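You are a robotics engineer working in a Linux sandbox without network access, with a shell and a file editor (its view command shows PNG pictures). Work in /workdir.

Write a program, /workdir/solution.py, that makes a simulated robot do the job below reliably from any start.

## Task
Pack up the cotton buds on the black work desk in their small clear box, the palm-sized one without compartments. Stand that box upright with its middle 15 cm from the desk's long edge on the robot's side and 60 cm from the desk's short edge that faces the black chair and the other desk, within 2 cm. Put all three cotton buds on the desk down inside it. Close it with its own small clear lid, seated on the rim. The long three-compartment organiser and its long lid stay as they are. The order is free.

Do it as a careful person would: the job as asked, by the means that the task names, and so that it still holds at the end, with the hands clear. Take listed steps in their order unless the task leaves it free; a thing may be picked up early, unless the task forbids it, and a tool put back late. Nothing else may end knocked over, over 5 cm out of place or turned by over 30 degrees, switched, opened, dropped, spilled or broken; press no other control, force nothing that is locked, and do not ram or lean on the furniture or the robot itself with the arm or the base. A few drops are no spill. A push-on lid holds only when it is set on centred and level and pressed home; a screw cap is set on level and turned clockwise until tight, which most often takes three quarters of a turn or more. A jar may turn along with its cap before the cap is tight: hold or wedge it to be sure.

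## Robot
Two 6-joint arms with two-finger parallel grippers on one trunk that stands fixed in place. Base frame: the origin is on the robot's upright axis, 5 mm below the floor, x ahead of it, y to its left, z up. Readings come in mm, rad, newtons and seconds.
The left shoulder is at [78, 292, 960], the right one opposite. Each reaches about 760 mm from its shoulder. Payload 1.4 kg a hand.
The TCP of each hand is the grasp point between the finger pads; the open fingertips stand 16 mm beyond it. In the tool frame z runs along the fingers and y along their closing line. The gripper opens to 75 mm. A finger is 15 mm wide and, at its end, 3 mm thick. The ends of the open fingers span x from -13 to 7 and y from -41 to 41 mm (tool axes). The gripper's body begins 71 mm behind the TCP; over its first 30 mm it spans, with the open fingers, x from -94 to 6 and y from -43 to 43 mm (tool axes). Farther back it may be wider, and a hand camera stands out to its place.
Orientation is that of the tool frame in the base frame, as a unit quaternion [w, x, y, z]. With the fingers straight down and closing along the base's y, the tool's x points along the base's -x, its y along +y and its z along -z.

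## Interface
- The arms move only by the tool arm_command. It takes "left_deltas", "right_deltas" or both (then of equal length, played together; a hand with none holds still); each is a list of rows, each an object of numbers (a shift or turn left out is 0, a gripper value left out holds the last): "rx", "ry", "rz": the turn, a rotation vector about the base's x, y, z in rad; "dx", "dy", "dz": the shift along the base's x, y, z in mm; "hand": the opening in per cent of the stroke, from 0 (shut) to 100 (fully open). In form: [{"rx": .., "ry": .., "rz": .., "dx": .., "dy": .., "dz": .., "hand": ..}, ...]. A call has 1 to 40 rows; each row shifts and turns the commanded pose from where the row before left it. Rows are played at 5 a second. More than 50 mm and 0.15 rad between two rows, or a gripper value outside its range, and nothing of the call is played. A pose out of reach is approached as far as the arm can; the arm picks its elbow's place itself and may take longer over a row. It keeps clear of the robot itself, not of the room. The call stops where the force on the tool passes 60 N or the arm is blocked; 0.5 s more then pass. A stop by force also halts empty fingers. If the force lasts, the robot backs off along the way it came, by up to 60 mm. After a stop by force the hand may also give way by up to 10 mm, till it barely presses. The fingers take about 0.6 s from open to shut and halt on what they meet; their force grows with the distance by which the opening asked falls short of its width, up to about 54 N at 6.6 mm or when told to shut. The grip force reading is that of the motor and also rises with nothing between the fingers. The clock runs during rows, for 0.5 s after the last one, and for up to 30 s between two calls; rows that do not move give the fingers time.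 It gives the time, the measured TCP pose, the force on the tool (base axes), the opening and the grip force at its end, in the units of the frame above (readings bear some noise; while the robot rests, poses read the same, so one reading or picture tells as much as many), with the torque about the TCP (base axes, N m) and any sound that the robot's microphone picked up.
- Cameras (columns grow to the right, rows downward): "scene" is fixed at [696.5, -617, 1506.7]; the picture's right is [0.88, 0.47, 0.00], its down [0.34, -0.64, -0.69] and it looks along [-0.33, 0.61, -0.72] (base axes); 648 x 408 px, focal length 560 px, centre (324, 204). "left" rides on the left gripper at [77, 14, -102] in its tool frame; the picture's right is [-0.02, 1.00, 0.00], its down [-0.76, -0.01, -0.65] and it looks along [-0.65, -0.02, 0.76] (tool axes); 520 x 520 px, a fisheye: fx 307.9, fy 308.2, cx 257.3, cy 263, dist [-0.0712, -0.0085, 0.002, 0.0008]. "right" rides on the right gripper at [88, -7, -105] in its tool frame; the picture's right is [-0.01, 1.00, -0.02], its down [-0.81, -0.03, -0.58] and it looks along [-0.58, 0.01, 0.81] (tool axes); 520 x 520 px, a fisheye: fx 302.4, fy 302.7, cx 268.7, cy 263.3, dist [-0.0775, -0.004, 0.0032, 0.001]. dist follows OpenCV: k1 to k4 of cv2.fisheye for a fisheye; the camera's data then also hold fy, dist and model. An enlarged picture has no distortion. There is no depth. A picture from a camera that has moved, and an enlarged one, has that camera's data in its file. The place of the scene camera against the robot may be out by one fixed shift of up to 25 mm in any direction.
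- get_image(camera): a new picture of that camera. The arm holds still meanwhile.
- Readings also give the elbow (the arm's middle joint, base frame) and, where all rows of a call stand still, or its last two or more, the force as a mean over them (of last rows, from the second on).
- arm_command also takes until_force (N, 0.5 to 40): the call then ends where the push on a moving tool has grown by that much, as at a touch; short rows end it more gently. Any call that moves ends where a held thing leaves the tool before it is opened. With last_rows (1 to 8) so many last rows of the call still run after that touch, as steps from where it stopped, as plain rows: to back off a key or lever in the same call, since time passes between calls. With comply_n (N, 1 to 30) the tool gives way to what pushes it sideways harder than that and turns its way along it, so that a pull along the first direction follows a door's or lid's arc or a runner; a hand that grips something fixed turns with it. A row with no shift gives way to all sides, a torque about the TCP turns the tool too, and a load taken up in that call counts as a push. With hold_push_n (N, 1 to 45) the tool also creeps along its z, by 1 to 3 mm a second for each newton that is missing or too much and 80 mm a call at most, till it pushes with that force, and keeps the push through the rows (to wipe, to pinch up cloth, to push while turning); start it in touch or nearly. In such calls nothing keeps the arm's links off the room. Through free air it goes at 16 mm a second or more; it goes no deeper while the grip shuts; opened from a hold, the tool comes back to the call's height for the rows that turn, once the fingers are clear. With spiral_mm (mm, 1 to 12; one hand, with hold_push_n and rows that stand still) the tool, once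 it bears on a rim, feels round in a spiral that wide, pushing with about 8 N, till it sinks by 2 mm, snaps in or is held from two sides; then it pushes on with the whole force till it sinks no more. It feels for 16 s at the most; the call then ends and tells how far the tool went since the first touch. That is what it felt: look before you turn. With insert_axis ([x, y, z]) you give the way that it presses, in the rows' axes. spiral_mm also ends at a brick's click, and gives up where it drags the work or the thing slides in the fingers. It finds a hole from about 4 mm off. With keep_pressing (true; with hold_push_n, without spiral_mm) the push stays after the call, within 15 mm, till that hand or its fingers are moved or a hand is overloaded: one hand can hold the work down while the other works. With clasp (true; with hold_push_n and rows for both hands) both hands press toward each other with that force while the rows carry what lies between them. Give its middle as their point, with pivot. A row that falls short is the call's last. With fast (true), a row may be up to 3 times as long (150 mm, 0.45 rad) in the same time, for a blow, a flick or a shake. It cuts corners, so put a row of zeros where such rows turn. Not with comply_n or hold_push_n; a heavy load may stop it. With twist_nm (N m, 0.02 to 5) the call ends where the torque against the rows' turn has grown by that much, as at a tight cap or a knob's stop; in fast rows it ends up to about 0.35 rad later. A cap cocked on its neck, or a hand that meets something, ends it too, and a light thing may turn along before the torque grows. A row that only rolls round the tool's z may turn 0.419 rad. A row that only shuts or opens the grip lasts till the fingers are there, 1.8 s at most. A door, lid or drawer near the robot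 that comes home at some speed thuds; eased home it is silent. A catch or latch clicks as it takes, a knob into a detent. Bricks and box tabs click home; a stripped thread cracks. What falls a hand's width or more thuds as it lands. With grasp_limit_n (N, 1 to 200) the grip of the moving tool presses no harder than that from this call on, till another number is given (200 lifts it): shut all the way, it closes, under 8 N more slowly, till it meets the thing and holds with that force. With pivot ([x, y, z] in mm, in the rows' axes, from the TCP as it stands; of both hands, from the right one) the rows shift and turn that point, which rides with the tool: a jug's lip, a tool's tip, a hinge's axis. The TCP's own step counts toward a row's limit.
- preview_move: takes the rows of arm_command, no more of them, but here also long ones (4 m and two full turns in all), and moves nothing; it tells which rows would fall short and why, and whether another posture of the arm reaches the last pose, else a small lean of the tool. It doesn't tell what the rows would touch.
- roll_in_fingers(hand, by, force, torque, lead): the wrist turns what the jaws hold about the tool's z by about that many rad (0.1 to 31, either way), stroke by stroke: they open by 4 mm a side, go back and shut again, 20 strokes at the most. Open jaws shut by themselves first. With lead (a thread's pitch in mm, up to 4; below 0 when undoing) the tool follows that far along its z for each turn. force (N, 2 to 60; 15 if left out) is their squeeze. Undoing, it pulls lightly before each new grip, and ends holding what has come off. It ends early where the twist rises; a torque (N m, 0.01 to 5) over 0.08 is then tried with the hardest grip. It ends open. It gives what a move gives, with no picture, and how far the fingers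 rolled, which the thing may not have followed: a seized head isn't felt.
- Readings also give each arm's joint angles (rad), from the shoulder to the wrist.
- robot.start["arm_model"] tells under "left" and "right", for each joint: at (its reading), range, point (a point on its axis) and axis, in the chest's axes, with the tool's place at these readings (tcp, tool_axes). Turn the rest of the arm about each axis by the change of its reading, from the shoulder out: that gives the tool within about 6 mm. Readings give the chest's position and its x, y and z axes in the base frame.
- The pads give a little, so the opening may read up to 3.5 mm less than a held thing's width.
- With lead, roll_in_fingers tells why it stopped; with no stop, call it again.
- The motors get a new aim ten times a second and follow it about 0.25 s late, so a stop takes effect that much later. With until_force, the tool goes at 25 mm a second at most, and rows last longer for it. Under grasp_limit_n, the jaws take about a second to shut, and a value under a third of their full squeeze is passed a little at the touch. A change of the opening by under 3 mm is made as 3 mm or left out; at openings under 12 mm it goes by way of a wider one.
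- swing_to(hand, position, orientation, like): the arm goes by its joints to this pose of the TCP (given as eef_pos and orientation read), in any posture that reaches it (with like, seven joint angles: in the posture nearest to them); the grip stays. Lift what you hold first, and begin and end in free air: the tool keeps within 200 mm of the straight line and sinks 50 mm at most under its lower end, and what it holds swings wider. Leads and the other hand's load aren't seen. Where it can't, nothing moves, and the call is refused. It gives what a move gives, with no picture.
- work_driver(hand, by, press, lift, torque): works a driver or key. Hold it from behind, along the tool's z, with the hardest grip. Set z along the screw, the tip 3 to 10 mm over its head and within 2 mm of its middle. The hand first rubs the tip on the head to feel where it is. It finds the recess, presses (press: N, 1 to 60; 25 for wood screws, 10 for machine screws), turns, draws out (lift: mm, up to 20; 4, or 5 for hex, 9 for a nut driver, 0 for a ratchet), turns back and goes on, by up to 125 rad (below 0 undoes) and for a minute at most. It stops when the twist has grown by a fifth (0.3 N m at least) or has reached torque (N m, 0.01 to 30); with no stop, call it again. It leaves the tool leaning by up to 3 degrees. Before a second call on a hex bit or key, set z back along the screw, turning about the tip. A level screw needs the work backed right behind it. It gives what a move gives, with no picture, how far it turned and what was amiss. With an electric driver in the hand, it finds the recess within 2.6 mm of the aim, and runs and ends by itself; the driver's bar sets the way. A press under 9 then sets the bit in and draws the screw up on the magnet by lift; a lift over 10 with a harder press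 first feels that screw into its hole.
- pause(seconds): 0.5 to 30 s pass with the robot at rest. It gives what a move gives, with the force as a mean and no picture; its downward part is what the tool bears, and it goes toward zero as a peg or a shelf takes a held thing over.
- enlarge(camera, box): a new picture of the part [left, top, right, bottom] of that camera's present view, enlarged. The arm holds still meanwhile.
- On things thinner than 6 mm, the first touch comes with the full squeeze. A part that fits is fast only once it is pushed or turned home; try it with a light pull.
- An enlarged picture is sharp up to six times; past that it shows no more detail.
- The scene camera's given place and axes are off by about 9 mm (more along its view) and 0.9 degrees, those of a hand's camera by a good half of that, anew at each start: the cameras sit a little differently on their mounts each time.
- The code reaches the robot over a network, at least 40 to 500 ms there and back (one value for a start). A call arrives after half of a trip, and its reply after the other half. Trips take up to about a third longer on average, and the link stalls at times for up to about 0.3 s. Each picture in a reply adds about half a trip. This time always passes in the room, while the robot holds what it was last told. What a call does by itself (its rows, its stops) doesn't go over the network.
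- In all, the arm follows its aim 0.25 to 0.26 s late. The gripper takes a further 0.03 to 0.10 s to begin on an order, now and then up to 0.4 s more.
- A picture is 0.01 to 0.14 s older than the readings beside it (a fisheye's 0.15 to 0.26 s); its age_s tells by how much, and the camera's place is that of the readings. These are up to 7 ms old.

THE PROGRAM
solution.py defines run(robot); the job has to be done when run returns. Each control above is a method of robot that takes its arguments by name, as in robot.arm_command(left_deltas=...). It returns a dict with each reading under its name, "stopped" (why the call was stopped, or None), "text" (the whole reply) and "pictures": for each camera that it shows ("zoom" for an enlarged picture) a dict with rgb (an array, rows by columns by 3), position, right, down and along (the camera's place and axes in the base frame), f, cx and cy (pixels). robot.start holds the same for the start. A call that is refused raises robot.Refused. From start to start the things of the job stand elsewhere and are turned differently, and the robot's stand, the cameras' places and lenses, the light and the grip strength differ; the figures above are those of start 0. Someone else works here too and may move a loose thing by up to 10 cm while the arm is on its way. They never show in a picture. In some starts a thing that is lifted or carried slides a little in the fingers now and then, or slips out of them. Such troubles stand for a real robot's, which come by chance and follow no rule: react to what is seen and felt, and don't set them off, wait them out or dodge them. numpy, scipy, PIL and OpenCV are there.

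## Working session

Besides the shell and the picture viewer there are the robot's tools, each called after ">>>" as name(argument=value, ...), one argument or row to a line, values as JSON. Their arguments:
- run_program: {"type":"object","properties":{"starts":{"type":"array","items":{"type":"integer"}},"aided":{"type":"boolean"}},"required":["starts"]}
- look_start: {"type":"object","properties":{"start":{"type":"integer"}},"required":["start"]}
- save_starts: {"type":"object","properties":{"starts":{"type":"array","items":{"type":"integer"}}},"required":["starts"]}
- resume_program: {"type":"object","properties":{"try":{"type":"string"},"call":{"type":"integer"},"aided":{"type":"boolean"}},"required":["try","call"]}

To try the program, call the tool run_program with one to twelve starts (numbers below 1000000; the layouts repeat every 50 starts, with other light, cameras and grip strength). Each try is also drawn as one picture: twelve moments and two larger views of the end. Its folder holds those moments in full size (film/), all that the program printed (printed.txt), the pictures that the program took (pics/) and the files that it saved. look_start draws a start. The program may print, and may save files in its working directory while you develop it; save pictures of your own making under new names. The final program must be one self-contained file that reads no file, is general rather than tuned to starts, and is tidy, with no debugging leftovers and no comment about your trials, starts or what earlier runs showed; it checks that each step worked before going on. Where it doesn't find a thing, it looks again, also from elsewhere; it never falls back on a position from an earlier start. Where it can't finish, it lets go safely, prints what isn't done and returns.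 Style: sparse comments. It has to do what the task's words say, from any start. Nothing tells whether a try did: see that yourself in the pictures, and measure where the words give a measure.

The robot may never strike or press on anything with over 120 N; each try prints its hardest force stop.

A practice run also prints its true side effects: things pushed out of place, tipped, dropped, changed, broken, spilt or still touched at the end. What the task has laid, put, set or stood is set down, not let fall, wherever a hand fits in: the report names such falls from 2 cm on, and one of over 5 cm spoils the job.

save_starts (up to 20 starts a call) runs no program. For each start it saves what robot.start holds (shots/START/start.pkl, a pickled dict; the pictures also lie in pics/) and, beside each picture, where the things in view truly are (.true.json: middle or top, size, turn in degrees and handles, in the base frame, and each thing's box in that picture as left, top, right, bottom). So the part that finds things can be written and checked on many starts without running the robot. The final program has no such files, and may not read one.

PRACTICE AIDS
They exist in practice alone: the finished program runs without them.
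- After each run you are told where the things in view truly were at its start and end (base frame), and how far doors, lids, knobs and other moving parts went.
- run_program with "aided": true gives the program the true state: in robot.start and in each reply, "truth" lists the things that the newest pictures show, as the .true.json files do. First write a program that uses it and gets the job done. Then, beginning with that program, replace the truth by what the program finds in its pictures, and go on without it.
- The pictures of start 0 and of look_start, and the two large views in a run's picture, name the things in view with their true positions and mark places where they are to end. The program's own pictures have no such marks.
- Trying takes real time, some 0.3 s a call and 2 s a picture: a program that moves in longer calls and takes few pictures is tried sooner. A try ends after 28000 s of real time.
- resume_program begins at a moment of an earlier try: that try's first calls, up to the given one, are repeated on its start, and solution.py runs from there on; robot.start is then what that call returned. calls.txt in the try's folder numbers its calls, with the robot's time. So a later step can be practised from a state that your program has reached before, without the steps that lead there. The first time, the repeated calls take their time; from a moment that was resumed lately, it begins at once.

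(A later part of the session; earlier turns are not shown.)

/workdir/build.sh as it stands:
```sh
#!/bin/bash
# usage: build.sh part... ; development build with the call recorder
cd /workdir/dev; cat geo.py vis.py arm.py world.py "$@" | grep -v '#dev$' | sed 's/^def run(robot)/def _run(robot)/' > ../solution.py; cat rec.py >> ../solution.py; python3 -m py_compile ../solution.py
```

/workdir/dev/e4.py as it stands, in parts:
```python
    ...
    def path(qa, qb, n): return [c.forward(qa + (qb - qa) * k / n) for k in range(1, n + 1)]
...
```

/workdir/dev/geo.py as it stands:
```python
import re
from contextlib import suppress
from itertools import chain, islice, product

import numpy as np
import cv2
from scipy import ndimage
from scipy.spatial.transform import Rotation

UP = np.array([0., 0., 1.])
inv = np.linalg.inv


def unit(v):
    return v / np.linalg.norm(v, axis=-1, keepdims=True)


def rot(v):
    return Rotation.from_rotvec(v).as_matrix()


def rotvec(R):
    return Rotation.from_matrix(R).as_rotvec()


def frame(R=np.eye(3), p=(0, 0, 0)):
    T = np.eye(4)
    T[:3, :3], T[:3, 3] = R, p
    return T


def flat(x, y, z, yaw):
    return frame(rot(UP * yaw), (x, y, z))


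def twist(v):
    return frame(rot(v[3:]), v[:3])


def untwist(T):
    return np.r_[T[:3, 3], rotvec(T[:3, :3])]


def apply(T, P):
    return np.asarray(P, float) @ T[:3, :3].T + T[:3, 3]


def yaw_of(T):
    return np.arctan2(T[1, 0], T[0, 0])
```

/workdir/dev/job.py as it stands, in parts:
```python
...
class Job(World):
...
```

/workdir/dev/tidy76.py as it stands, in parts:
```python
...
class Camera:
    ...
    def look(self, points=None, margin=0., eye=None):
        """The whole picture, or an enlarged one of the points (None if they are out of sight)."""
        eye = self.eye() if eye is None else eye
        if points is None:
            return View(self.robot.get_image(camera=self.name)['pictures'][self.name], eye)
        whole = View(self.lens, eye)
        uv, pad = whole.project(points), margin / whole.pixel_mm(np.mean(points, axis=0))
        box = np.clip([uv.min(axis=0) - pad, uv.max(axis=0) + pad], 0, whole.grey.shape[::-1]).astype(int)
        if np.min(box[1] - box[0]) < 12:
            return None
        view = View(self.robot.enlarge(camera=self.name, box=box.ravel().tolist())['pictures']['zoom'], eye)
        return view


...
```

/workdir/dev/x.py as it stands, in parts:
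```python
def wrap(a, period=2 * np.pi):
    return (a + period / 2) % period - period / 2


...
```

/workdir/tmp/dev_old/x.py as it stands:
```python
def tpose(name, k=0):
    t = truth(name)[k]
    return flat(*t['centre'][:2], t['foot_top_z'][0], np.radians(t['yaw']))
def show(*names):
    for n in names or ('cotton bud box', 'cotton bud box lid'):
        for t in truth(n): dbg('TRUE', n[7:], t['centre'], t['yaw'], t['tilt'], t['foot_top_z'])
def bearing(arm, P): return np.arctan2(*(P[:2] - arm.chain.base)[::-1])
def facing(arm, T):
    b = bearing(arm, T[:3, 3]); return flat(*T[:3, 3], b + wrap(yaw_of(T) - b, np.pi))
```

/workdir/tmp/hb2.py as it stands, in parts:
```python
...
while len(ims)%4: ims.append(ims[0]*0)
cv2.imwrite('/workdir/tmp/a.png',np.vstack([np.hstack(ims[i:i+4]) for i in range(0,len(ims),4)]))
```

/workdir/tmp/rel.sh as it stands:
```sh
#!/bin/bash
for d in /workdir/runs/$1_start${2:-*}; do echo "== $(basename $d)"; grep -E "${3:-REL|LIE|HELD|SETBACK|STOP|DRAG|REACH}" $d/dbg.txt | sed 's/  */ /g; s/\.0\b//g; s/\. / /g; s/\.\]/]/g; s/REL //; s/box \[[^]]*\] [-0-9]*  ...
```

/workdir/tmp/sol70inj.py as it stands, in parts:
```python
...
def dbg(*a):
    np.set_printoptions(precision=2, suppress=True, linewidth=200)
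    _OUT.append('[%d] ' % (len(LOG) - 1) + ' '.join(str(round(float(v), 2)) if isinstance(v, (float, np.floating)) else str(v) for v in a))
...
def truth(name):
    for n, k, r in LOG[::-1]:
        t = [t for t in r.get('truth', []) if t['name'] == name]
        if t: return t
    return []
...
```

```bash
cd /workdir && cat > dev/e33.py <<'E'


def rel(job, tag):
    dbg('REL', tag)
def state(*a): pass
_lie33 = Job.lie_of_lid
def _l33(self, arm):
    try: return _lie33(self, arm)
    finally:
        if truth('work desk'):
            B, Ld = truth('cotton bud box')[0], truth('cotton bud box lid')[0]
            dbg('REL LIE box', B['centre'][:2], B['yaw'], 'lid', np.subtract(Ld['centre'], B['centre']), wrap(Ld['yaw'] - B['yaw'], 180), 'tilt', Ld['tilt'], np.subtract(Ld['foot_top_z'], B['foot_top_z'][0]))
Job.lie_of_lid = _l33
E
./build.sh x.py job.py e33.py; grep -E "SETB|REL|LIE|\] ON|HELD|TAKE" runs/079_start42/dbg.txt | cut -c1-170
```

```text
[80] TAKE box right 0.2 59.7 [-0.29 -0.86 19.02] [-4.4 -0.6  4.7]
[130] SETBACK the box was moved
[154] SETBACK a bud lay out of reach
[196] TAKE box right 0.1 59.7 [ 1.65  0.27 20.53] [1.7 1.5 4. ]
[272] TAKE lid right 0.3 66.7 [-1.63  0.14 18.88] [2.4 1.4 4.7]
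[276] HELD 0.62 [ 0.1   0.15 -0.47  0.11  0.02  0.15]
[278] ON [-3.36 -2.35 19.46  0.13 -0.07  0.51] [-0.4  0.3  2.6]
[281] REL FREE box [447.0, -192.0] -1.0 lid [-4. -3. 15.] 0.0 tilt 6 [14. 35.] belief [ 0. -2.]
[286] REL NUDGE box [446.0, -150.0] -5.0 lid [-5.  0. 12.] 0.0 tilt 3 [15. 30.] belief [ 3. -5.]
[294] LIE 5.89 17.4 [-3.31  0.6  56.9 ]
[299] REL NUDGE box [481.0, -155.0] -6.0 lid [ 0.  0. 11.] 1.0 tilt 1 [16. 27.] belief [ 1. -1.]
[306] REL PRESSED box [481.0, -155.0] -6.0 lid [ 0.  0. 10.] 0.0 tilt 0 [15. 24.] belief [ 1. -3.]
[314] LIE 0.34 15.06 [ 0.12  0.14 57.  ]
```

>>> run_program(
  starts=[42],
  aided=true,
)

```text
start 42: the program ran to its end; ended at 780 s after 288 calls; force stops 0; side effects: none; picture: runs/080_start42/film.png
truly, at the start (base frame, mm): cotton bud box middle [425.0, -257.0, 763.0], turned -3.0 degrees; work desk top [736.0, 31.0, 753.0], turned -91.0 degrees; cotton bud middle [553.0, 216.0, 755.0], turned -42.0 degrees; cotton bud middle [412.0, -52.0, 755.0], turned 125.0 degrees; cotton bud middle [646.0, 118.0, 755.0], turned -170.0 degrees; cotton bud box lid middle [654.0, -6.0, 758.0], turned 2.0 degrees
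truly, at the end (base frame, mm): cotton bud box middle [530.0, 30.0, 763.0], turned -5.0 degrees; work desk top [736.0, 31.0, 753.0], turned -91.0 degrees; cotton bud middle [524.0, 9.0, 759.0], turned -8.0 degrees; cotton bud middle [526.0, 36.0, 759.0], turned 175.0 degrees; cotton bud middle [525.0, 22.0, 759.0], turned 175.0 degrees; cotton bud box lid middle [530.0, 30.0, 773.0], turned -5.0 degrees; sixty second key middle [706.0, 486.0, 843.0], slid to -0.0 (shut 0.0, open 2.0)
truly, parts that move: sixty second key slides from 0 (shut) to 2 (open) mm: -0 at the start, -0 to -0 on the way, -0 at the end; thirty second key slides from 0 (shut) to 2 (open) mm: -0 at the start, -0 to -0 on the way, -0 at the end
VERDICT goal [4. 5.] buds 3 lid [ 0.  0. 10.] 0 setbacks 0 sets 1 presses 1
```

```bash
cd /workdir && ls runs/078_start42/pics | wc -l; ls runs/078_start42/pics | tail -4; cat $(ls runs/078_start42/pics/*.json | tail -1) | head -c 700; echo; awk '{printf "%s", substr($4,1,1); if(NR%100==0) print " "NR" "$2}' runs/078_start42/calls.txt; cat dev/stop.py
```

```text
392
749_zoom.json
749_zoom.png
757_zoom.json
757_zoom.png
{"position": [409.6, 271.1, 878.8], "right": [-0.898, 0.4389, -0.0316], "down": [0.2673, 0.6012, 0.7531], "along": [0.3495, 0.6678, -0.6572], "f": 219.0, "cx": 469.4, "cy": 469.4, "age_s": 0.223}
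aaeeaeaaaeeaeagaeaeaeaeaeagagagaegaeaeaeaeeaeaeeaegeeeaeaeaaaaeaeeaaaaaeeaeaeaaaaaaaaaaeaeeaeaeaeaea 100 260.8
eaeaaaaeaeeaaaaaaeeaeaeaaaaeaeaaaaaaeeageaeaaaaaaaaaaaaaaeeageaeaeaaaaaeaeeaaaaaaeeaaeaaeeaeaaeaaaaa 200 499.2
aaaaaaeaeaeeaaaaaaaaaaaaeaeeaeaeaaaaaaaaaaeaaeaaeeaeaaeaaaaaaaaaaeaeaeeaaaaaaaaeaeeaeaaaaaeeaaaaaaaa 300 768.8
aaeaeaeaeaaaaaeaaaaaeaeaeaeaaaaaeaaaaaeaeaeaeaaaaaaaeaaaaaaeaeaeaeaaaaaaaaaaaaaaaaaeaaaaaaeaeaeaeaaa 400 1053.5
aaeaaaaaeaeaeaeaaaaaaeaaaaaaeaeaeaeaaaaaaaaaaaaaaaaeaaaaaeaeaeaeaaaaaeaaaaaeaeaeaeaaaaaaeaaaaaaeaeae 500 1330.1
aeaaaaaaaaaaaaaaaaaeaaaaaeaeaeaeaaaaaeaaaaaeaeaeaeaaaaaaeaaaaaaeaeaeaeaaaaaaaaaaaaaaaaaeaaaaaeaeaeae 600 1610.8
aaaaaeaaaaaeaeaeaeaaaaaaaeaaaaaaeaeaeaeaaaaaaaaaaaaaaaaeaaaaaeaeaeaeaaaaaeaaaaaeaeaeaeaaaaaaaeaaaaaa 700 1894.5
class Done(BaseException): pass
_run0 = _run
def _run(robot):
    try: _run0(robot)
    except Done: pass
def once(f):
    def g(*a):
        try: f(*a)
        except Setback as e: print('SETBACK', e)
        raise Done
    return g
def say(job, tag, *a):
    rel(job, tag); print(_OUT[-1].split('belief')[0].replace('. ', ' ').replace('.0', ''), *a)
```

```bash
cd /workdir && cat > tmp/pm.py <<'E'
import sys,glob,os,cv2,numpy as np
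run,cols,size=sys.argv[1],int(sys.argv[2]),int(sys.argv[3]); want=list(map(int,sys.argv[4:]))
calls=[l.split() for l in open('runs/%s/calls.txt'%run)]
nums=[int(c[0]) for c in calls if c[3] in('enlarge','get_image')]
files=[f for f in sorted(glob.glob('runs/%s/pics/*.png'%run),key=lambda f:int(os.path.basename(f).split('_')[0])) if not os.path.basename(f).startswith('000')]
print(len(nums),len(files)); M=dict(zip(nums,files)); T=[]
if len(want)==2: want=[n for n in nums if want[0]<=n<=want[1]]
for n in want:
    im=cv2.imread(M[n]); s=size/max(im.shape[:2]); im=cv2.resize(im,None,fx=s,fy=s,interpolation=cv2.INTER_AREA)
    t=np.zeros((size,size,3),np.uint8); t[:im.shape[0],:im.shape[1]]=im[:size,:size]; cv2.putText(t,str(n),(3,16),0,.55,(0,255,255),2); T.append(t)
while len(T)%cols: T.append(T[0]*0)
cv2.imwrite('tmp/a.png',np.vstack([np.hstack(T[i:i+cols]) for i in range(0,len(T),cols)]))
E
python3 tmp/pm.py 078_start42 7 230 280 420
```

```text
193 193
```

View /workdir/tmp/a.png

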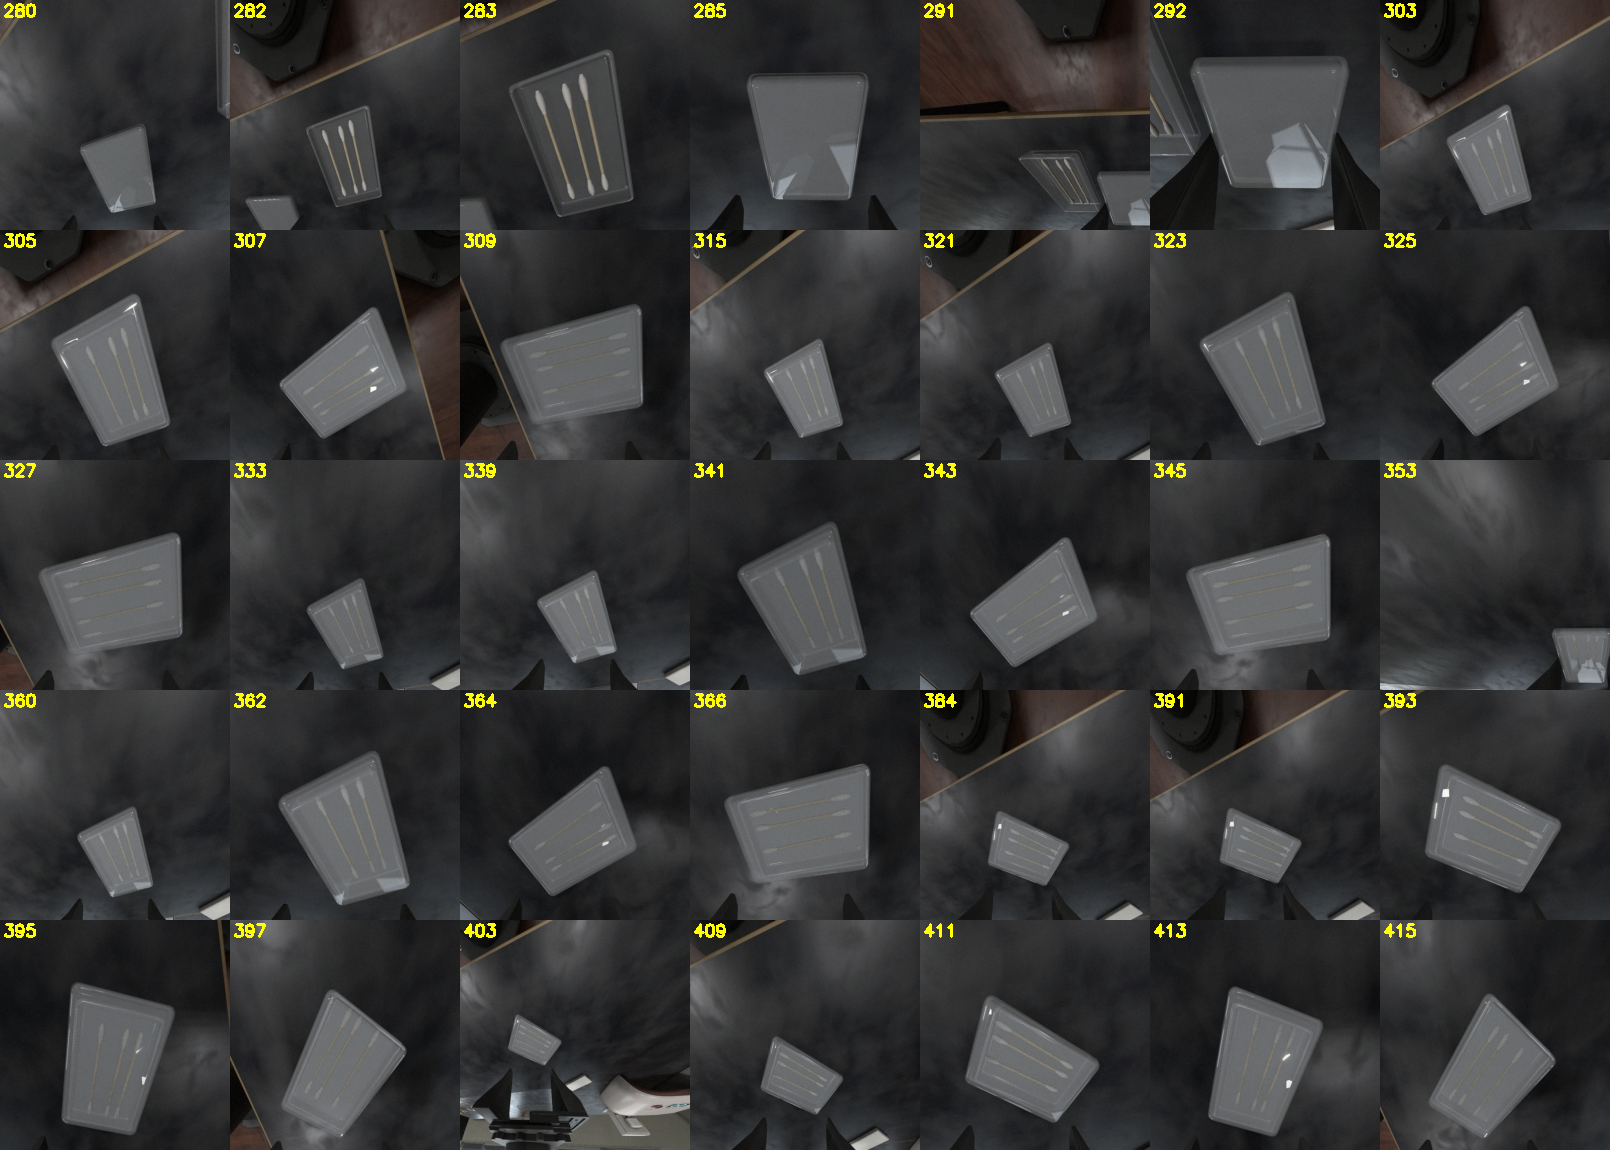

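```bash
cd /workdir && for n in 18 19 20 21 22 23 25 26 27; do echo "=== e$n"; grep -v '^$' dev/e$n.py | cut -c1-190; done | head -230; ls -d runs/04[4-9]* runs/05[13-7]* runs/059* runs/060* | tr '\n' ' '
```

```text
=== e18
class Done(BaseException): pass
_n0 = Job.nudge_lid
def nudge_lid(self, side):
    if len(LOG) < 106: return _n0(self, side)
    lid = self.place('lid')
    span = LID.size[:2] @ abs(side @ lid[:3, :2]) / 2 + 13
    pusher, stop = self.arms if side[1] > 0 else self.arms[::-1]
    hands = (stop, -side, 3, 0.85), (pusher, side, 10, 0.25)
    pusher.park()
    for arm, out, height, lean in hands:
        P = np.r_[lid[:2, 3], self.desk + height] + span * out
        across = arm.facing(flat(*P, np.arctan2(out[0], -out[1])))
        turns = [rot(lean * np.cross(UP, out)) @ over(across, 0, pitch)[:3, :3] for pitch in np.arange(0.1, 0.65, 0.1)]
        poses = [frame(R, P - R @ TIP) for R in turns]
        arm.go(next(filter(arm.reaches, poses), poses[-1]), self.desk + 75, 0, within=2.5)
    B = inv(flat(*lid[:2, 3], self.desk, np.arctan2(-side[1], -side[0])))
    def rep(tag):
        rel(self, tag); print(_OUT[-1][10:].split('belief')[0], *[apply(B @ a.pose, TIP).round() for a in (pusher, stop)], *[(B[:3, :3] @ a.force).round() for a in (pusher, stop)])
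    pusher.shift(-34 * side, 3)
    rep('0')
    for a in (pusher, stop):
        a.look(); a.look([TIP - 10 * UP], 45, a.eye_mount)
    raise Done
Job.nudge_lid = nudge_lid
_run0 = _run
def _run(robot):
    try: _run0(robot)
    except Done: pass
=== e19
class Done(BaseException): pass
def nudge_lid(self, side):
    try:
        lid = self.place('lid')
        span = LID.size[:2] @ abs(side @ lid[:3, :2]) / 2 + 40
        arm = self.arms[int(side[1] < 0)]
        P = np.r_[lid[:2, 3], self.desk + 11] + span * side
        across = arm.facing(flat(*P, np.arctan2(side[0], -side[1])))
        turns = [rot(0.25 * np.cross(UP, side)) @ over(across, 0, pitch)[:3, :3] for pitch in np.arange(0.1, 0.65, 0.1)]
        poses = [frame(R, P - R @ TIP) for R in turns]
        self.move(arm, next(filter(arm.reaches, poses)), 0, within=2.5)
        B = inv(flat(*lid[:2, 3], self.desk, np.arctan2(-side[1], -side[0])))
        print(apply(B @ arm.pose, TIP).round())
        arm.shift(-70 * side, 36)
        print(apply(B @ arm.pose, TIP).round())
        arm.shift(22 * side + 8 * UP, 5)
        arm.shift(40 * UP)
        self.assume(LID, shifted(lid, -30 * side))
        arm.park()
        rel(self, 'NUDGE'); print(_OUT[-1])
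        self.nudged.append(side)
    except Setback as e:
        print(e); raise Done
    if len(self.nudged) == 2: raise Done
Job.nudge_lid = nudge_lid
_run0 = _run
def _run(robot):
    try: _run0(robot)
    except Done: pass
=== e20
def press_at(self, arm, x, y, F, lat=0., opening=30):
    lid = arm.facing(self.place('lid'))
    T = flat(*lid[:2, 3], self.desk, yaw_of(lid))
    S = T @ flat(x, y, 0, 0)
    self.move(arm, over(S, 38, self.pitch_for(arm, S) or 0.5), opening, within=2)
    arm.shift(-18 * UP, 4)
    say(self, 'touch')
    way = [arm.aim] + arm.strained(-F * UP + lat * T[:3, 0])
    for part in (way[:3], way[3:6], way[6:]):
        arm.play(part + part[-1:] * 3)
        say(self, 'P', apply(inv(T) @ arm.pose, TIP).round(), arm.force.round())
    arm.play(way[::-1])
    arm.lift(25)
@once
def press_lid(self, arm):
    press_at(self, arm, 36, 0, 40)
Job.press_lid = press_lid
=== e21
def nudge2(self, side, arm, runup=55, steps=(45, 45)):
    lid = self.place('lid')
    P = np.r_[lid[:2, 3], self.desk + 11] + side * (LID.size[:2] @ abs(side @ lid[:3, :2]) / 2 + runup)
    across = arm.facing(flat(*P, np.arctan2(side[0], -side[1])))
    for pitch, turn in product(np.arange(0.1, 0.65, 0.1), (0, np.pi)):
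        R = rot(0.25 * np.cross(UP, side)) @ over(across @ flat(0, 0, 0, turn), 0, pitch)[:3, :3]
        start = frame(R, P - R @ TIP)
        if arm.reaches(start) and arm.reaches(shifted(start, -sum(steps) * side)):
            break
    self.move(arm, start, 0, within=2.5)
    way = [shifted(arm.aim, -side * s) for s in np.cumsum(steps)]
    arm.play(way + way[-1:], fast=True)
    print(pitch, apply(arm.pose, TIP)[2] - self.desk, LOG[-1][2]['t'] - LOG[-2][2]['t'])
    arm.shift(22 * side + 8 * UP, 5)
    arm.shift(40 * UP)
    self.assume(LID, shifted(lid, -(sum(steps) - runup) * side))
    self.locate(LID)
    say(self, 'NUDGE')
_n0 = Job.nudge_lid
@once
def trial(self, side, arm):
    nudge2(self, side, arm, 70, (55, 55))
    Job.press_lid(self, arm)
    self.locate(LID)
    say(self, 'PRESSED')
Job.nudge_lid = lambda self, side, arm: (_n0 if len(LOG) <= int(open('/workdir/resume.txt').read().split()[1]) else trial)(self, side, arm)
=== e22
def nudge2(self, side, arm, runup=70, steps=(55, 55), h=11, lean=0.25):
    lid = self.place('lid')
    P = np.r_[lid[:2, 3], self.desk + h] + side * (LID.size[:2] @ abs(side @ lid[:3, :2]) / 2 + runup)
    across = arm.facing(flat(*P, np.arctan2(side[0], -side[1])))
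    for pitch in np.arange(0.1, 0.65, 0.1):
        R = rot(lean * np.cross(UP, side)) @ over(across, 0, pitch)[:3, :3]
        start = frame(R, P - R @ TIP)
        if arm.reaches(start) and arm.reaches(shifted(start, -sum(steps) * side)):
            break
    self.move(arm, start, 0, within=2.5)
    way = [shifted(arm.aim, -side * s) for s in np.cumsum(steps)]
    arm.play(way + way[-1:], fast=True)
    z = apply(arm.pose, TIP)[2] - self.desk
    arm.shift(22 * side + 8 * UP, 5)
    arm.shift(40 * UP)
    self.assume(LID, shifted(lid, -(sum(steps) - runup) * side))
    self.locate(LID)
    say(self, 'NUDGE', round(z))
def lifttest(self, arm):
    self.take(LID, arm, 0.1)
    arm.lift(15)
    say(self, 'LIFT', truth('cotton bud box')[0]['centre'])
def state(self, tag, arm):
    rel(self, tag); B, Ld = truth('cotton bud box')[0], truth('cotton bud box lid')[0]
    d = np.subtract(Ld['centre'], B['centre']); a = np.radians(B['tilt'])
    print(tag, B['centre'], 'tilts', B['tilt'], Ld['tilt'], 'foot', B['foot_top_z'][0], 'rel', (rot((0, -a, 0)) @ d).round(1), arm.force.round(), arm.width)
@once
def trial(self, arm):
    grasp = self.take(LID, arm, 0.7)
    arm.grip(0, 25)
    arm.shift(np.array([-110., 20, 3]))
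    arm.shift(np.array([15., 0, 0]))
    arm.aim = arm.reading
    state(self, 'held', arm)
    T = arm.pose @ grasp; side = -T[:3, 0]
    edge = apply(arm.aim @ grasp, (44, 0, -16)); start = arm.aim
    way = [shifted(frame(p=edge), 0, a * np.cross(side, UP)) @ frame(p=-edge) @ start for a in np.arange(0, 1.03, 0.06)]
    arm.play(way + way[-1:])
    state(self, 'tilted', arm)
    for k in range(4):
        w = arm.strained(-7 * UP - 6 * side, 3)
        arm.play(w + w[-1:]); way += w
        state(self, 'pressed', arm)
    arm.play(way[::-1])
    state(self, 'back', arm)
    self.let_go(arm, STROKE)
    state(self, 'free', arm)
Job.lie_of_lid = trial
=== e23
def lidpos(job):
    rel(job, 'D'); return np.array(truth('cotton bud box lid')[0]['centre'])
def drag2(self, P, to, depth, step, rolls=ROLLS, opening=0, t0=0.6):
    to = np.r_[to[:2], P[2]]
    for tilt, roll, arm in product(np.arange(t0, 1.05, 0.1), rolls, self.arms[:1]):
        R = arm.leaning(P, tilt, roll)
        start, end = (frame(R, Q - R @ TIP) for Q in (P, to))
        if arm.reaches(start) and arm.reaches(end):
            break
    self.move(arm, shifted(start, 10 * UP), opening)
    arm.shift(-(10 + depth) * UP, 3)
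    p0, l0 = arm.pose[:3, 3], lidpos(self); out = []
    for k in range(2):
        arm.shift((to - P) / 2 + (k == 0) * 15 * unit(to - P), step)
        p1, l1 = arm.pose[:3, 3], lidpos(self); u = (p1 - p0)[:2]; n = np.linalg.norm(u)
        out.append((round(n), round(n - (l1 - l0)[:2] @ u / n), round(arm.force[2]))); p0, l0 = p1, l1
    print(arm.name, round(tilt, 1), roll, 'depth', depth, 'open', opening, out)
    arm.shift((arm.reading - arm.aim)[:3, 3] * (1, 1, 0), 6)
    arm.lift(25)
    self.assume(LID, tpose('cotton bud box lid'))
_d0 = Job.drag
@once
def trial(self, P, to):
    moves = [(-60, 0), (0, -60), (-20, 60), (0, -60), (-20, 60), (0, -60), (-20, 60)]
    for u, (depth, roll, opening, t0) in zip(moves, ((14, 0, 0, .6), (14, 0, 30, .6), (14, 0.7, 0, .6), (14, 1.4, 0, .6), (14, 1.4, 0, .1), (14, 0, 0, .3), (14, -1.4, 0, .6))):
        P = self.place('lid')[:3, 3] + 9 * UP
        drag2(self, P, P + np.r_[u, 0], depth, 8, (roll,), opening, t0)
Job.drag = lambda self, P, to: (_d0 if len(LOG) <= int(open('/workdir/resume.txt').read().split()[1]) else trial)(self, P, to)
=== e25
def _run(robot):
    job = Job(robot)
    sc = job.overview()
    m = job.chart(sc, job.desk, 2.5)
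    job.belief.set('desk', truth('work desk')[0]['top'][2], [2])
    L = truth('cotton bud box lid')[0]['centre']; B = truth('cotton bud box')[0]['centre']
    job.assume(BOX, tpose('cotton bud box'), 1); job.studied = [1]
    job.overview()
    out = []
    for score, T in match_shell(job.chart(sc, job.desk, 2.5), LID, 5):
        job.assume(LID, T, 50); n = len(_OUT)
        ok = job.sight(sc, LID, 55, True)
        what = 'LID' if np.linalg.norm(T[:2, 3] - L[:2]) < 30 else 'box' if np.linalg.norm(T[:2, 3] - B[:2]) < 30 else '-'
        best = max([float(l.split()[-1]) for l in _OUT[n:n + 3] if ' fit ' in l], default=0)
        out.append('%s %.2f/%.2f %s' % (what, score, best, ('YES', (job.place('lid')[:2, 3] - L[:2]).round()) if ok else 'no'))
    print(' | '.join(out).replace('array', ''))
=== e26
def squeeze_lid(self, arm, side):
    lid = arm.facing(self.place('lid'))
    T = flat(*lid[:2, 3], self.desk + 10, yaw_of(lid))
    pitch = self.pitch_for(arm, T) or 0.35
    T = shifted(T, 1.5 * side, 0.24 * np.cross(side, UP))
    self.move(arm, over(T, 32, pitch), STROKE, within=1.5)
    arm.shift(-38 * T[:3, 2], 2)
    print('down', untwist(inv(over(T, 0, pitch)) @ arm.pose)[:3].round(1))
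    arm.grip(0, 40)
    say(self, 'SQUEEZED', arm.width)
    arm.grip(STROKE)
    arm.shift(40 * T[:3, 2])
    arm.lift(20)
    say(self, 'OFF')
_nudge = Job.nudge_lid
@once
def trial(self, side):
    arm = self.worker
    _nudge(self, -arm.facing(self.place('lid'))[:3, 0] * (1, 1, 0)); say(self, 'X')
    _nudge(self, side); say(self, 'Y')
    self.locate(LID, arm)
    print(self.lie_of_lid(arm))
    squeeze_lid(self, arm, side)
    self.press_lid(arm); say(self, 'P')
Job.nudge_lid = trial
=== e27
def _run(robot):
    job = Job(robot)
    out = []
    rng = np.random.default_rng(0)
runs/044_start19 runs/045_start21 runs/046_start21 runs/047_start21 runs/048_start21 runs/049_start21 runs/051_start102 runs/051_start103 runs/051_start108 runs/051_start114 runs/051_start123 runs/051_start125 runs/051_start128 runs/051_start75 runs/053_start121 runs/054_start121 runs/055_start121 runs/055_start171 runs/055_start21 runs/055_start51 runs/055_start54 runs/055_start63 runs/055_start64 runs/055_start71 runs/056_start51 runs/057_start51 runs/059_start1 runs/060_start1 
```

```bash
cd /workdir && cat tmp/chain.sh; for r in 058 062 065 072 074 075; do bash tmp/chain.sh $r; done | cut -c1-330
```

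```text
#!/bin/bash
bash /workdir/tmp/rel.sh $1 "${2:-*}" "REL|SETBACK|unreach" | cut -c1-70 | awk '/^==/{printf "\n%s ", $2; next} {gsub(/^\[[0-9]*\] /,""); sub(/ belief.*/,""); sub(/ lid \[/," ["); sub(/tilt /,"t"); printf "| %s ", $0}'; echo

058_start101 | FREE [-3 -4 14] 1 t6 [14 35] | NUDGE [-4 0 12] 0 t3 [15 30] | SETBACK a pose was out of reach | SETBACK a pose was out of reach | SETBACK the box was moved | TIPPED [ 7 -3 10] 1 t54 [12 97] | PUSHED [ 7 -2 11] 1 t54 [11 96] | PUSHED [ 7 -3 10] 1 t54 [11 96] | PUSHED [ 7 -3 10] 1 t54 [11 95] | PUSHED [ 7 -3 11] 1 t
058_start109 | FREE [-4 -4 14] -1 t6 [14 34] | NUDGE [-5 0 12] 0 t3 [14 29] | SETBACK a pose was out of reach | SETBACK a pose was out of reach | FREE [-4 -4 14] 0 t6 [14 34] | NUDGE [-5 0 12] 0 t3 [14 29] | SETBACK a pose was out of reach | SETBACK a pose was out of reach | FREE [-3 -4 14] 0 t6 [14 34] | NUDGE [-4 0 12] 0 t3 [1
058_start111 | FREE [195 98 -25] -25 t0 [-19 -10] | NUDGE [-3 4 14] 0 t6 [14 34] | NUDGE [ 0 0 11] 0 t3 [15 28] | PRESSED [ 0 0 11] 0 t3 [15 28] 
058_start115 | SETBACK stopped in row 5 (left hand): the held thing left the to | FREE [-6 5 14] -1 t6 [14 35] | NUDGE [-6 -1 12] 0 t3 [15 29] | SETBACK a pose was out of reach | NUDGE [ 1 0 12] 0 t2 [15 28] | PRESSED [ 0 0 10] 0 t0 [15 24] 
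058_start116 | SETBACK the fingers missed the lid | FREE [-6 -4 14] 0 t6 [14 35] | NUDGE [-10 7 14] 7 t6 [14 34] | NUDGE [-20 -19 13] -18 t7 [13 34] | NUDGE [ -1 -26 13] -17 t11 [12 34] | SETBACK stopped in row 8 (right hand): the held thing left the t | NUDGE [-10 0 12] 0 t4 [15 30] | NUDGE [ 0 1 11] 0 t1 [15 26] | PRESSED [ 1 
058_start117 | SETBACK a bud was moved | FREE [-2 5 14] 0 t6 [14 34] | NUDGE [-4 0 12] 0 t3 [14 29] | NUDGE [-3 -1 12] -1 t3 [14 29] | PRESSED [-3 0 12] 0 t3 [14 29] | NUDGE [-3 0 12] -1 t3 [14 29] | PRESSED [-3 0 12] 0 t3 [14 29] | SETBACK the box was moved | TIPPED [5 6 9] -1 t55 [10 93] | PUSHED [5 7 9] -1 t55 [10 93] | PUSHE
058_start118 | FREE [-4 -3 15] 1 t6 [14 35] | NUDGE [-4 1 12] 0 t3 [15 30] | NUDGE [ 0 0 11] 0 t2 [15 27] | PRESSED [ 0 0 11] 0 t2 [15 27] 
058_start121 | FREE [-5 2 14] 0 t6 [14 34] | NUDGE [-5 -1 12] 0 t3 [14 29] | NUDGE [ 1 0 12] 0 t2 [16 28] | PRESSED [0 0 9] 0 t0 [15 24] 
058_start171 | FREE [-5 4 14] 0 t6 [14 34] | NUDGE [-12 -17 13] -5 t7 [12 34] | NUDGE [-15 1 11] 0 t4 [13 29] | NUDGE [ 0 0 11] 0 t2 [15 27] | PRESSED [0 0 9] 0 t0 [15 24] 
058_start21 | FREE [-2 3 14] 0 t6 [14 34] | NUDGE [-3 0 12] 0 t3 [14 29] | NUDGE [ 0 -1 12] 0 t2 [16 27] | PRESSED [ 1 -1 9] 0 t0 [15 24] 
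058_start51 | FREE [-3 -3 14] 0 t6 [14 35] | NUDGE [-4 0 12] 1 t3 [15 30] | SETBACK a pose was out of reach | SETBACK a pose was out of reach | SETBACK the box was moved | TIPPED [ 8 -3 10] 1 t54 [11 96] | PUSHED [ 8 -3 10] 1 t55 [10 96] | PUSHED [ 8 -2 10] 1 t55 [10 96] | PUSHED [ 9 -3 7] 1 t55 [ 8 93] | PUSHED [ 8 -3 5] 0 t55 
058_start71 | FREE [-3 6 14] 0 t6 [13 34] | NUDGE [-5 1 14] 0 t5 [15 34] | NUDGE [-5 0 12] 0 t3 [14 29] | NUDGE [ 1 0 11] 0 t2 [15 27] | PRESSED [ 1 -1 9] 0 t0 [15 24] 

062_start119 | FREE [-4 -4 14] -1 t6 [14 35] | NUDGE [-6 -1 14] 0 t6 [14 35] | NUDGE [-6 1 12] 0 t3 [15 29] | NUDGE [ 1 1 11] 0 t1 [15 26] | PRESSED [ 1 1 10] 0 t0 [15 24] 
062_start120 | FREE [-4 -3 14] 0 t6 [14 34] | NUDGE [-4 1 11] 0 t3 [14 29] | NUDGE [ 0 0 11] 0 t3 [14 28] | PRESSED [-1 0 9] 0 t0 [15 24] 
062_start122 | FREE [-5 -5 14] 0 t6 [14 35] | NUDGE [-4 1 12] 0 t3 [15 29] | NUDGE [ 0 -1 12] 0 t1 [16 28] | PRESSED [ 1 0 10] 0 t0 [15 24] 
062_start124 | SETBACK a bud lay out of reach | FREE [-4 -4 14] -1 t6 [13 34] | NUDGE [-5 1 11] 0 t3 [14 29] | NUDGE [ 1 1 11] 0 t1 [15 26] | PRESSED [0 0 9] 0 t0 [15 24] 
062_start125 | FREE [-2 3 14] 0 t6 [14 34] | NUDGE [-2 -1 12] 0 t3 [14 29] | NUDGE [ 0 0 11] 0 t1 [15 27] | PRESSED [1 0 9] 0 t0 [15 24] 
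062_start126 | FREE [-4 3 14] 0 t6 [14 34] | NUDGE [-6 -1 12] 0 t3 [14 29] | NUDGE [ 0 0 12] 0 t2 [16 28] | PRESSED [1 0 9] 0 t0 [15 24] 
062_start127 | FREE [-2 -5 15] 0 t6 [15 35] | NUDGE [-4 0 12] 0 t3 [15 30] | NUDGE [ 1 0 13] 0 t2 [17 29] | PRESSED [ 1 0 10] 0 t0 [15 24] 
062_start128 | FREE [-3 -5 14] 1 t6 [14 35] | NUDGE [-3 1 12] 0 t3 [15 29] | NUDGE [ 0 1 11] 0 t2 [15 27] | PRESSED [ 0 0 10] 0 t0 [15 24] 
062_start129 | FREE [-2 -4 14] 0 t6 [14 34] | NUDGE [-8 2 15] 7 t0 [20 29] | FREE [-4 -2 14] 0 t6 [14 35] | NUDGE [-3 0 12] 0 t3 [15 29] | NUDGE [ 0 0 11] -1 t1 [15 26] | PRESSED [ 0 0 10] 0 t1 [15 25] 
062_start150 | SETBACK stopped in row 11 (right hand): the held thing left the  | SETBACK the lid was lost from sight | SETBACK the lid was lost from sight | SETBACK the lid was lost from sight | SETBACK the lid was lost from sight | SETBACK the lid was lost from sight | SETBACK the lid was lost from sight | SETBACK the lid was 
062_start152 | SETBACK a bud was moved | FREE [-5 -4 14] 0 t6 [14 35] | NUDGE [-5 2 12] 0 t3 [15 29] | NUDGE [ 0 0 12] 0 t2 [15 28] | PRESSED [ 0 0 10] 0 t0 [15 24] 
062_start158 | SETBACK a bud was moved | SETBACK the bud is not in the fingers | SETBACK a bud lay out of reach | FREE [-3 -4 14] 1 t6 [14 35] | NUDGE [-3 0 12] 0 t3 [15 29] | NUDGE [ 0 1 11] 1 t1 [15 26] | PRESSED [ 0 0 10] -1 t0 [15 24] 

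065_start201 | SETBACK stopped in row 12 (right hand): the held thing left the  | SETBACK the fingers missed the lid | SETBACK the fingers missed the lid | FREE [-4 -3 14] -1 t6 [14 35] | NUDGE [-3 1 13] 0 t5 [15 31] | NUDGE [ 0 1 13] 0 t4 [15 31] | PRESSED [ 0 0 10] 0 t0 [15 24] 
065_start202 | FREE [-6 -5 14] 0 t6 [14 35] | NUDGE [-6 1 12] 0 t3 [15 29] | NUDGE [ 0 0 11] 0 t1 [15 26] | PRESSED [ 1 0 10] 0 t0 [15 24] 
065_start203 | FREE [-3 -5 14] 1 t6 [14 34] | NUDGE [-4 0 12] 0 t3 [14 29] | NUDGE [ 0 1 10] 0 t2 [15 26] | PRESSED [1 0 9] 0 t0 [15 24] 
065_start204 | FREE [-2 -2 14] 0 t6 [14 34] | NUDGE [-3 1 12] 0 t3 [14 29] | NUDGE [ 0 -1 11] 0 t2 [15 27] | PRESSED [ 0 -1 9] 0 t0 [15 24] 
065_start205 | SETBACK stopped in row 12 (right hand): the held thing left the  | NUDGE [-6 1 12] 0 t3 [15 29] | NUDGE [ 0 0 12] 0 t3 [15 28] | PRESSED [ 0 0 10] 0 t0 [15 24] 
065_start206 | FREE [-4 -4 14] 0 t6 [14 35] | NUDGE [-4 1 12] 0 t3 [15 29] | NUDGE [ 0 0 12] 0 t2 [17 28] | PRESSED [ 1 0 10] 0 t0 [15 24] 
065_start207 | FREE [-4 -4 14] 0 t6 [14 34] | NUDGE [-3 0 12] 0 t3 [15 29] | NUDGE [ 1 0 11] 0 t1 [16 27] | PRESSED [0 0 9] 0 t0 [15 24] 
065_start208 | SETBACK the bud is not in the fingers | SETBACK the bud is not in the fingers | SETBACK a bud lay out of reach | SETBACK the bud is not in the fingers | SETBACK a bud lay out of reach | FREE [-4 -4 14] 0 t6 [14 34] | NUDGE [-4 1 12] 0 t3 [15 29] | NUDGE [ 0 1 11] 0 t2 [15 28] | PRESSED [ 0 0 10] 0 t0 [15 24] 
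065_start210 | FREE [-3 -2 14] 0 t6 [14 34] | NUDGE [-4 1 12] 0 t3 [15 29] | NUDGE [ 0 0 10] 0 t1 [15 26] | PRESSED [0 0 9] 0 t0 [15 24] 
065_start212 | FREE [-3 -3 14] 0 t6 [14 34] | NUDGE [-3 0 12] 0 t3 [14 29] | NUDGE [ 1 1 11] 0 t2 [15 28] | PRESSED [0 0 9] 0 t0 [15 24] 
065_start213 | SETBACK a pose was out of reach | FREE [-4 -3 14] 0 t6 [14 34] | NUDGE [-4 0 12] 0 t3 [14 29] | NUDGE [ 0 1 11] 0 t2 [15 28] | PRESSED [1 0 9] 0 t0 [15 24] 
065_start214 | FREE [-4 -4 14] 0 t6 [14 34] | NUDGE [-3 1 12] 0 t3 [14 29] | NUDGE [ 1 0 11] 0 t2 [15 27] | PRESSED [0 0 9] 0 t0 [15 24] 

072_start300 | FREE [-3 -5 14] 0 t6 [14 35] | NUDGE [-4 0 12] 0 t3 [15 29] | NUDGE [ 0 0 10] 0 t1 [15 26] | PRESSED [ 0 0 10] 0 t0 [15 24] 
072_start302 | FREE [-4 -4 15] 1 t6 [14 35] | NUDGE [-4 1 12] 0 t3 [15 29] | NUDGE [ 0 1 12] 0 t2 [15 28] | PRESSED [ 0 1 10] 0 t0 [15 24] 
072_start304 | FREE [-4 -4 14] 0 t6 [14 34] | NUDGE [-4 0 12] 0 t3 [14 29] | NUDGE [ 0 0 11] 0 t3 [15 28] | PRESSED [0 0 9] -1 t0 [15 24] 
072_start308 | FREE [-5 -5 14] 1 t6 [14 35] | NUDGE [-4 0 12] 0 t3 [15 29] | NUDGE [ 0 0 12] 0 t3 [15 29] | PRESSED [ 0 0 10] 0 t0 [15 24] 
072_start309 | FREE [-3 -3 14] -1 t6 [14 34] | NUDGE [-5 1 12] 0 t3 [15 29] | NUDGE [ 0 0 11] 0 t1 [15 26] | PRESSED [0 0 9] 0 t0 [15 24] 
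072_start312 | FREE [-6 -3 14] -1 t6 [14 34] | NUDGE [-7 1 12] 0 t4 [14 29] | NUDGE [ 0 1 11] 0 t2 [15 28] | PRESSED [0 0 9] 0 t0 [15 24] 
072_start315 | FREE [ 99 87 -23] 23 t0 [-17 -8] | NUDGE [ 99 87 -23] 23 t0 [-17 -8] | NUDGE [-5 -1 12] 0 t3 [15 29] | PRESSED [-5 -1 12] 0 t3 [15 29] 
072_start317 | FREE [-5 3 14] 1 t6 [14 34] | NUDGE [-12 -20 13] 3 t8 [11 35] | FREE [-7 3 14] 0 t6 [14 34] | NUDGE [-6 -2 12] 0 t3 [14 29] | NUDGE [ 0 0 11] 0 t1 [16 27] | PRESSED [0 0 9] 0 t0 [15 24] 
072_start321 | SETBACK the bud is not in the fingers | FREE [-4 4 14] 0 t6 [14 34] | NUDGE [-4 -1 12] 0 t3 [14 29] | NUDGE [ 0 0 11] 0 t3 [15 28] | PRESSED [0 0 9] 0 t0 [15 24] 
072_start324 | SETBACK a bud lay out of reach | FREE [ 3 -3 14] 0 t6 [14 34] | NUDGE [ 4 0 11] 0 t3 [14 29] | NUDGE unreachable | PRESSED [ 4 0 11] 0 t3 [14 29] | NUDGE unreachable | PRESSED [ 4 0 11] 0 t3 [14 29] | FREE [-6 -2 14] 0 t6 [14 34] | NUDGE [-6 4 14] 2 t6 [13 34] | NUDGE [-7 -1 11] 0 t4 [14 29] | NUDGE [0 1 9] 0 t0 [
072_start327 | FREE [-3 -4 15] 0 t6 [15 35] | NUDGE [-4 0 13] 0 t3 [15 30] | NUDGE [-4 0 13] 0 t3 [15 30] | PRESSED [-4 0 12] 1 t3 [15 30] | NUDGE [-4 0 12] 0 t3 [15 30] | PRESSED [-5 0 12] 1 t3 [15 30] | SETBACK the box was moved | TIPPED [ 3 -7 10] -1 t54 [12 95] | PUSHED [ 3 -7 10] -1 t54 [11 95] | PUSHED [ 3 -7 10] -1 t54 [1
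072_start328 | FREE [-4 -3 14] -1 t6 [14 34] | NUDGE [-6 1 12] 0 t3 [15 29] | NUDGE [ 0 1 10] 0 t1 [15 26] | PRESSED [ 1 0 10] 0 t0 [15 24] 

074_start308 | FREE [-3 -4 14] 1 t6 [14 35] | NUDGE [-3 1 12] 0 t3 [15 29] | NUDGE [ 1 0 12] 0 t1 [17 27] | PRESSED [ 0 0 10] 0 t0 [15 24] 
074_start325 | SETBACK the box was moved | SETBACK a bud lay out of reach 
074_start326 | SETBACK the bud is not in the fingers | SETBACK a bud lay out of reach | FREE [-4 5 14] 0 t6 [14 34] | NUDGE [-5 -1 12] 0 t3 [14 29] | NUDGE [ 0 0 12] 0 t3 [15 29] | PRESSED [0 1 9] 0 t0 [15 24] | SETBACK stopped in row 7 (left hand): the arm was blocked (hand  
074_start352 | FREE [-5 -4 14] 0 t6 [14 35] | NUDGE [-5 1 12] 0 t3 [15 29] | NUDGE [ 1 0 13] 0 t2 [16 29] | PRESSED [ 0 0 10] 0 t0 [15 24] 
074_start371 | FREE [-3 5 14] 0 t6 [14 34] | NUDGE [-3 -1 12] 0 t3 [14 29] | NUDGE [ 0 0 12] 0 t1 [16 27] | PRESSED [1 0 9] 0 t0 [15 24] | SETBACK the hand did not get to its place | SETBACK the hand did not get to its place 
074_start378 | FREE [-3 -5 14] 0 t6 [14 35] | NUDGE [-4 1 12] 0 t3 [15 29] | NUDGE [ 0 1 12] 0 t3 [15 28] | PRESSED [ 0 0 10] 0 t0 [15 24] 

075_start325 | FREE [-4 4 14] 0 t6 [13 34] | NUDGE [-4 -1 11] 0 t3 [14 29] | NUDGE [ 0 -1 11] 0 t1 [16 26] | PRESSED [0 0 9] 0 t0 [15 24] 
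075_start326 | SETBACK the bud is not in the fingers | SETBACK a bud lay out of reach | FREE [-3 3 14] 0 t6 [14 34] | NUDGE [-3 -1 12] 0 t3 [14 29] | NUDGE [ 0 0 11] 0 t2 [15 28] | PRESSED [0 0 9] 0 t0 [15 24] 
075_start352 | FREE [-5 -4 14] 0 t6 [14 35] | NUDGE [-6 1 12] 0 t3 [15 29] | NUDGE [ 0 1 10] 0 t0 [16 25] | PRESSED [ 1 0 10] 0 t0 [15 24] 
075_start371 | FREE [-3 4 14] 0 t6 [14 34] | NUDGE [-5 -1 12] 0 t3 [14 29] | NUDGE [ 0 0 11] 0 t3 [15 28] | PRESSED [0 0 9] 0 t0 [15 24] 
```

```bash
cd /workdir && ls && ls dev && ls runs | tail -20 && wc -l dev/tidy76.py dev/job.py && cat build.sh
```

```text
__pycache__
args.txt
build.sh
dev
pics
runs
shots
solution.py
start0
tmp
arm.py
base.py
ds.py
e10.py
e11.py
e12.py
e13.py
e14.py
e15.py
e16.py
e17.py
e18.py
e19.py
e2.py
e20.py
e21.py
e22.py
e23.py
e24.py
e25.py
e26.py
e27.py
e28.py
e29.py
e3.py
e30.py
e31.py
e32.py
e33.py
e4.py
e5.py
e6.py
e7.py
e8.py
e9.py
final.py
geo.py
job.py
job38.py
job47.py
job53.py
job55.py
job58.py
job65.py
job67.py
job72.py
old.py
rec.py
stop.py
tidy61.py
tidy76.py
vis.py
vis67.py
world.py
world67.py
x.py
077_start32
077_start33
077_start34
077_start35
077_start36
077_start37
077_start38
077_start39
078_start40
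078_start41
078_start42
078_start43
078_start44
078_start45
078_start46
078_start47
078_start48
078_start49
079_start42
080_start42
 1589 dev/tidy76.py
  518 dev/job.py
 2107 total
#!/bin/bash
# usage: build.sh part... ; development build with the call recorder
cd /workdir/dev; cat geo.py vis.py arm.py world.py "$@" | grep -v '#dev$' | sed 's/^def run(robot)/def _run(robot)/' > ../solution.py; cat rec.py >> ../solution.py; python3 -m py_compile ../solution.py
```

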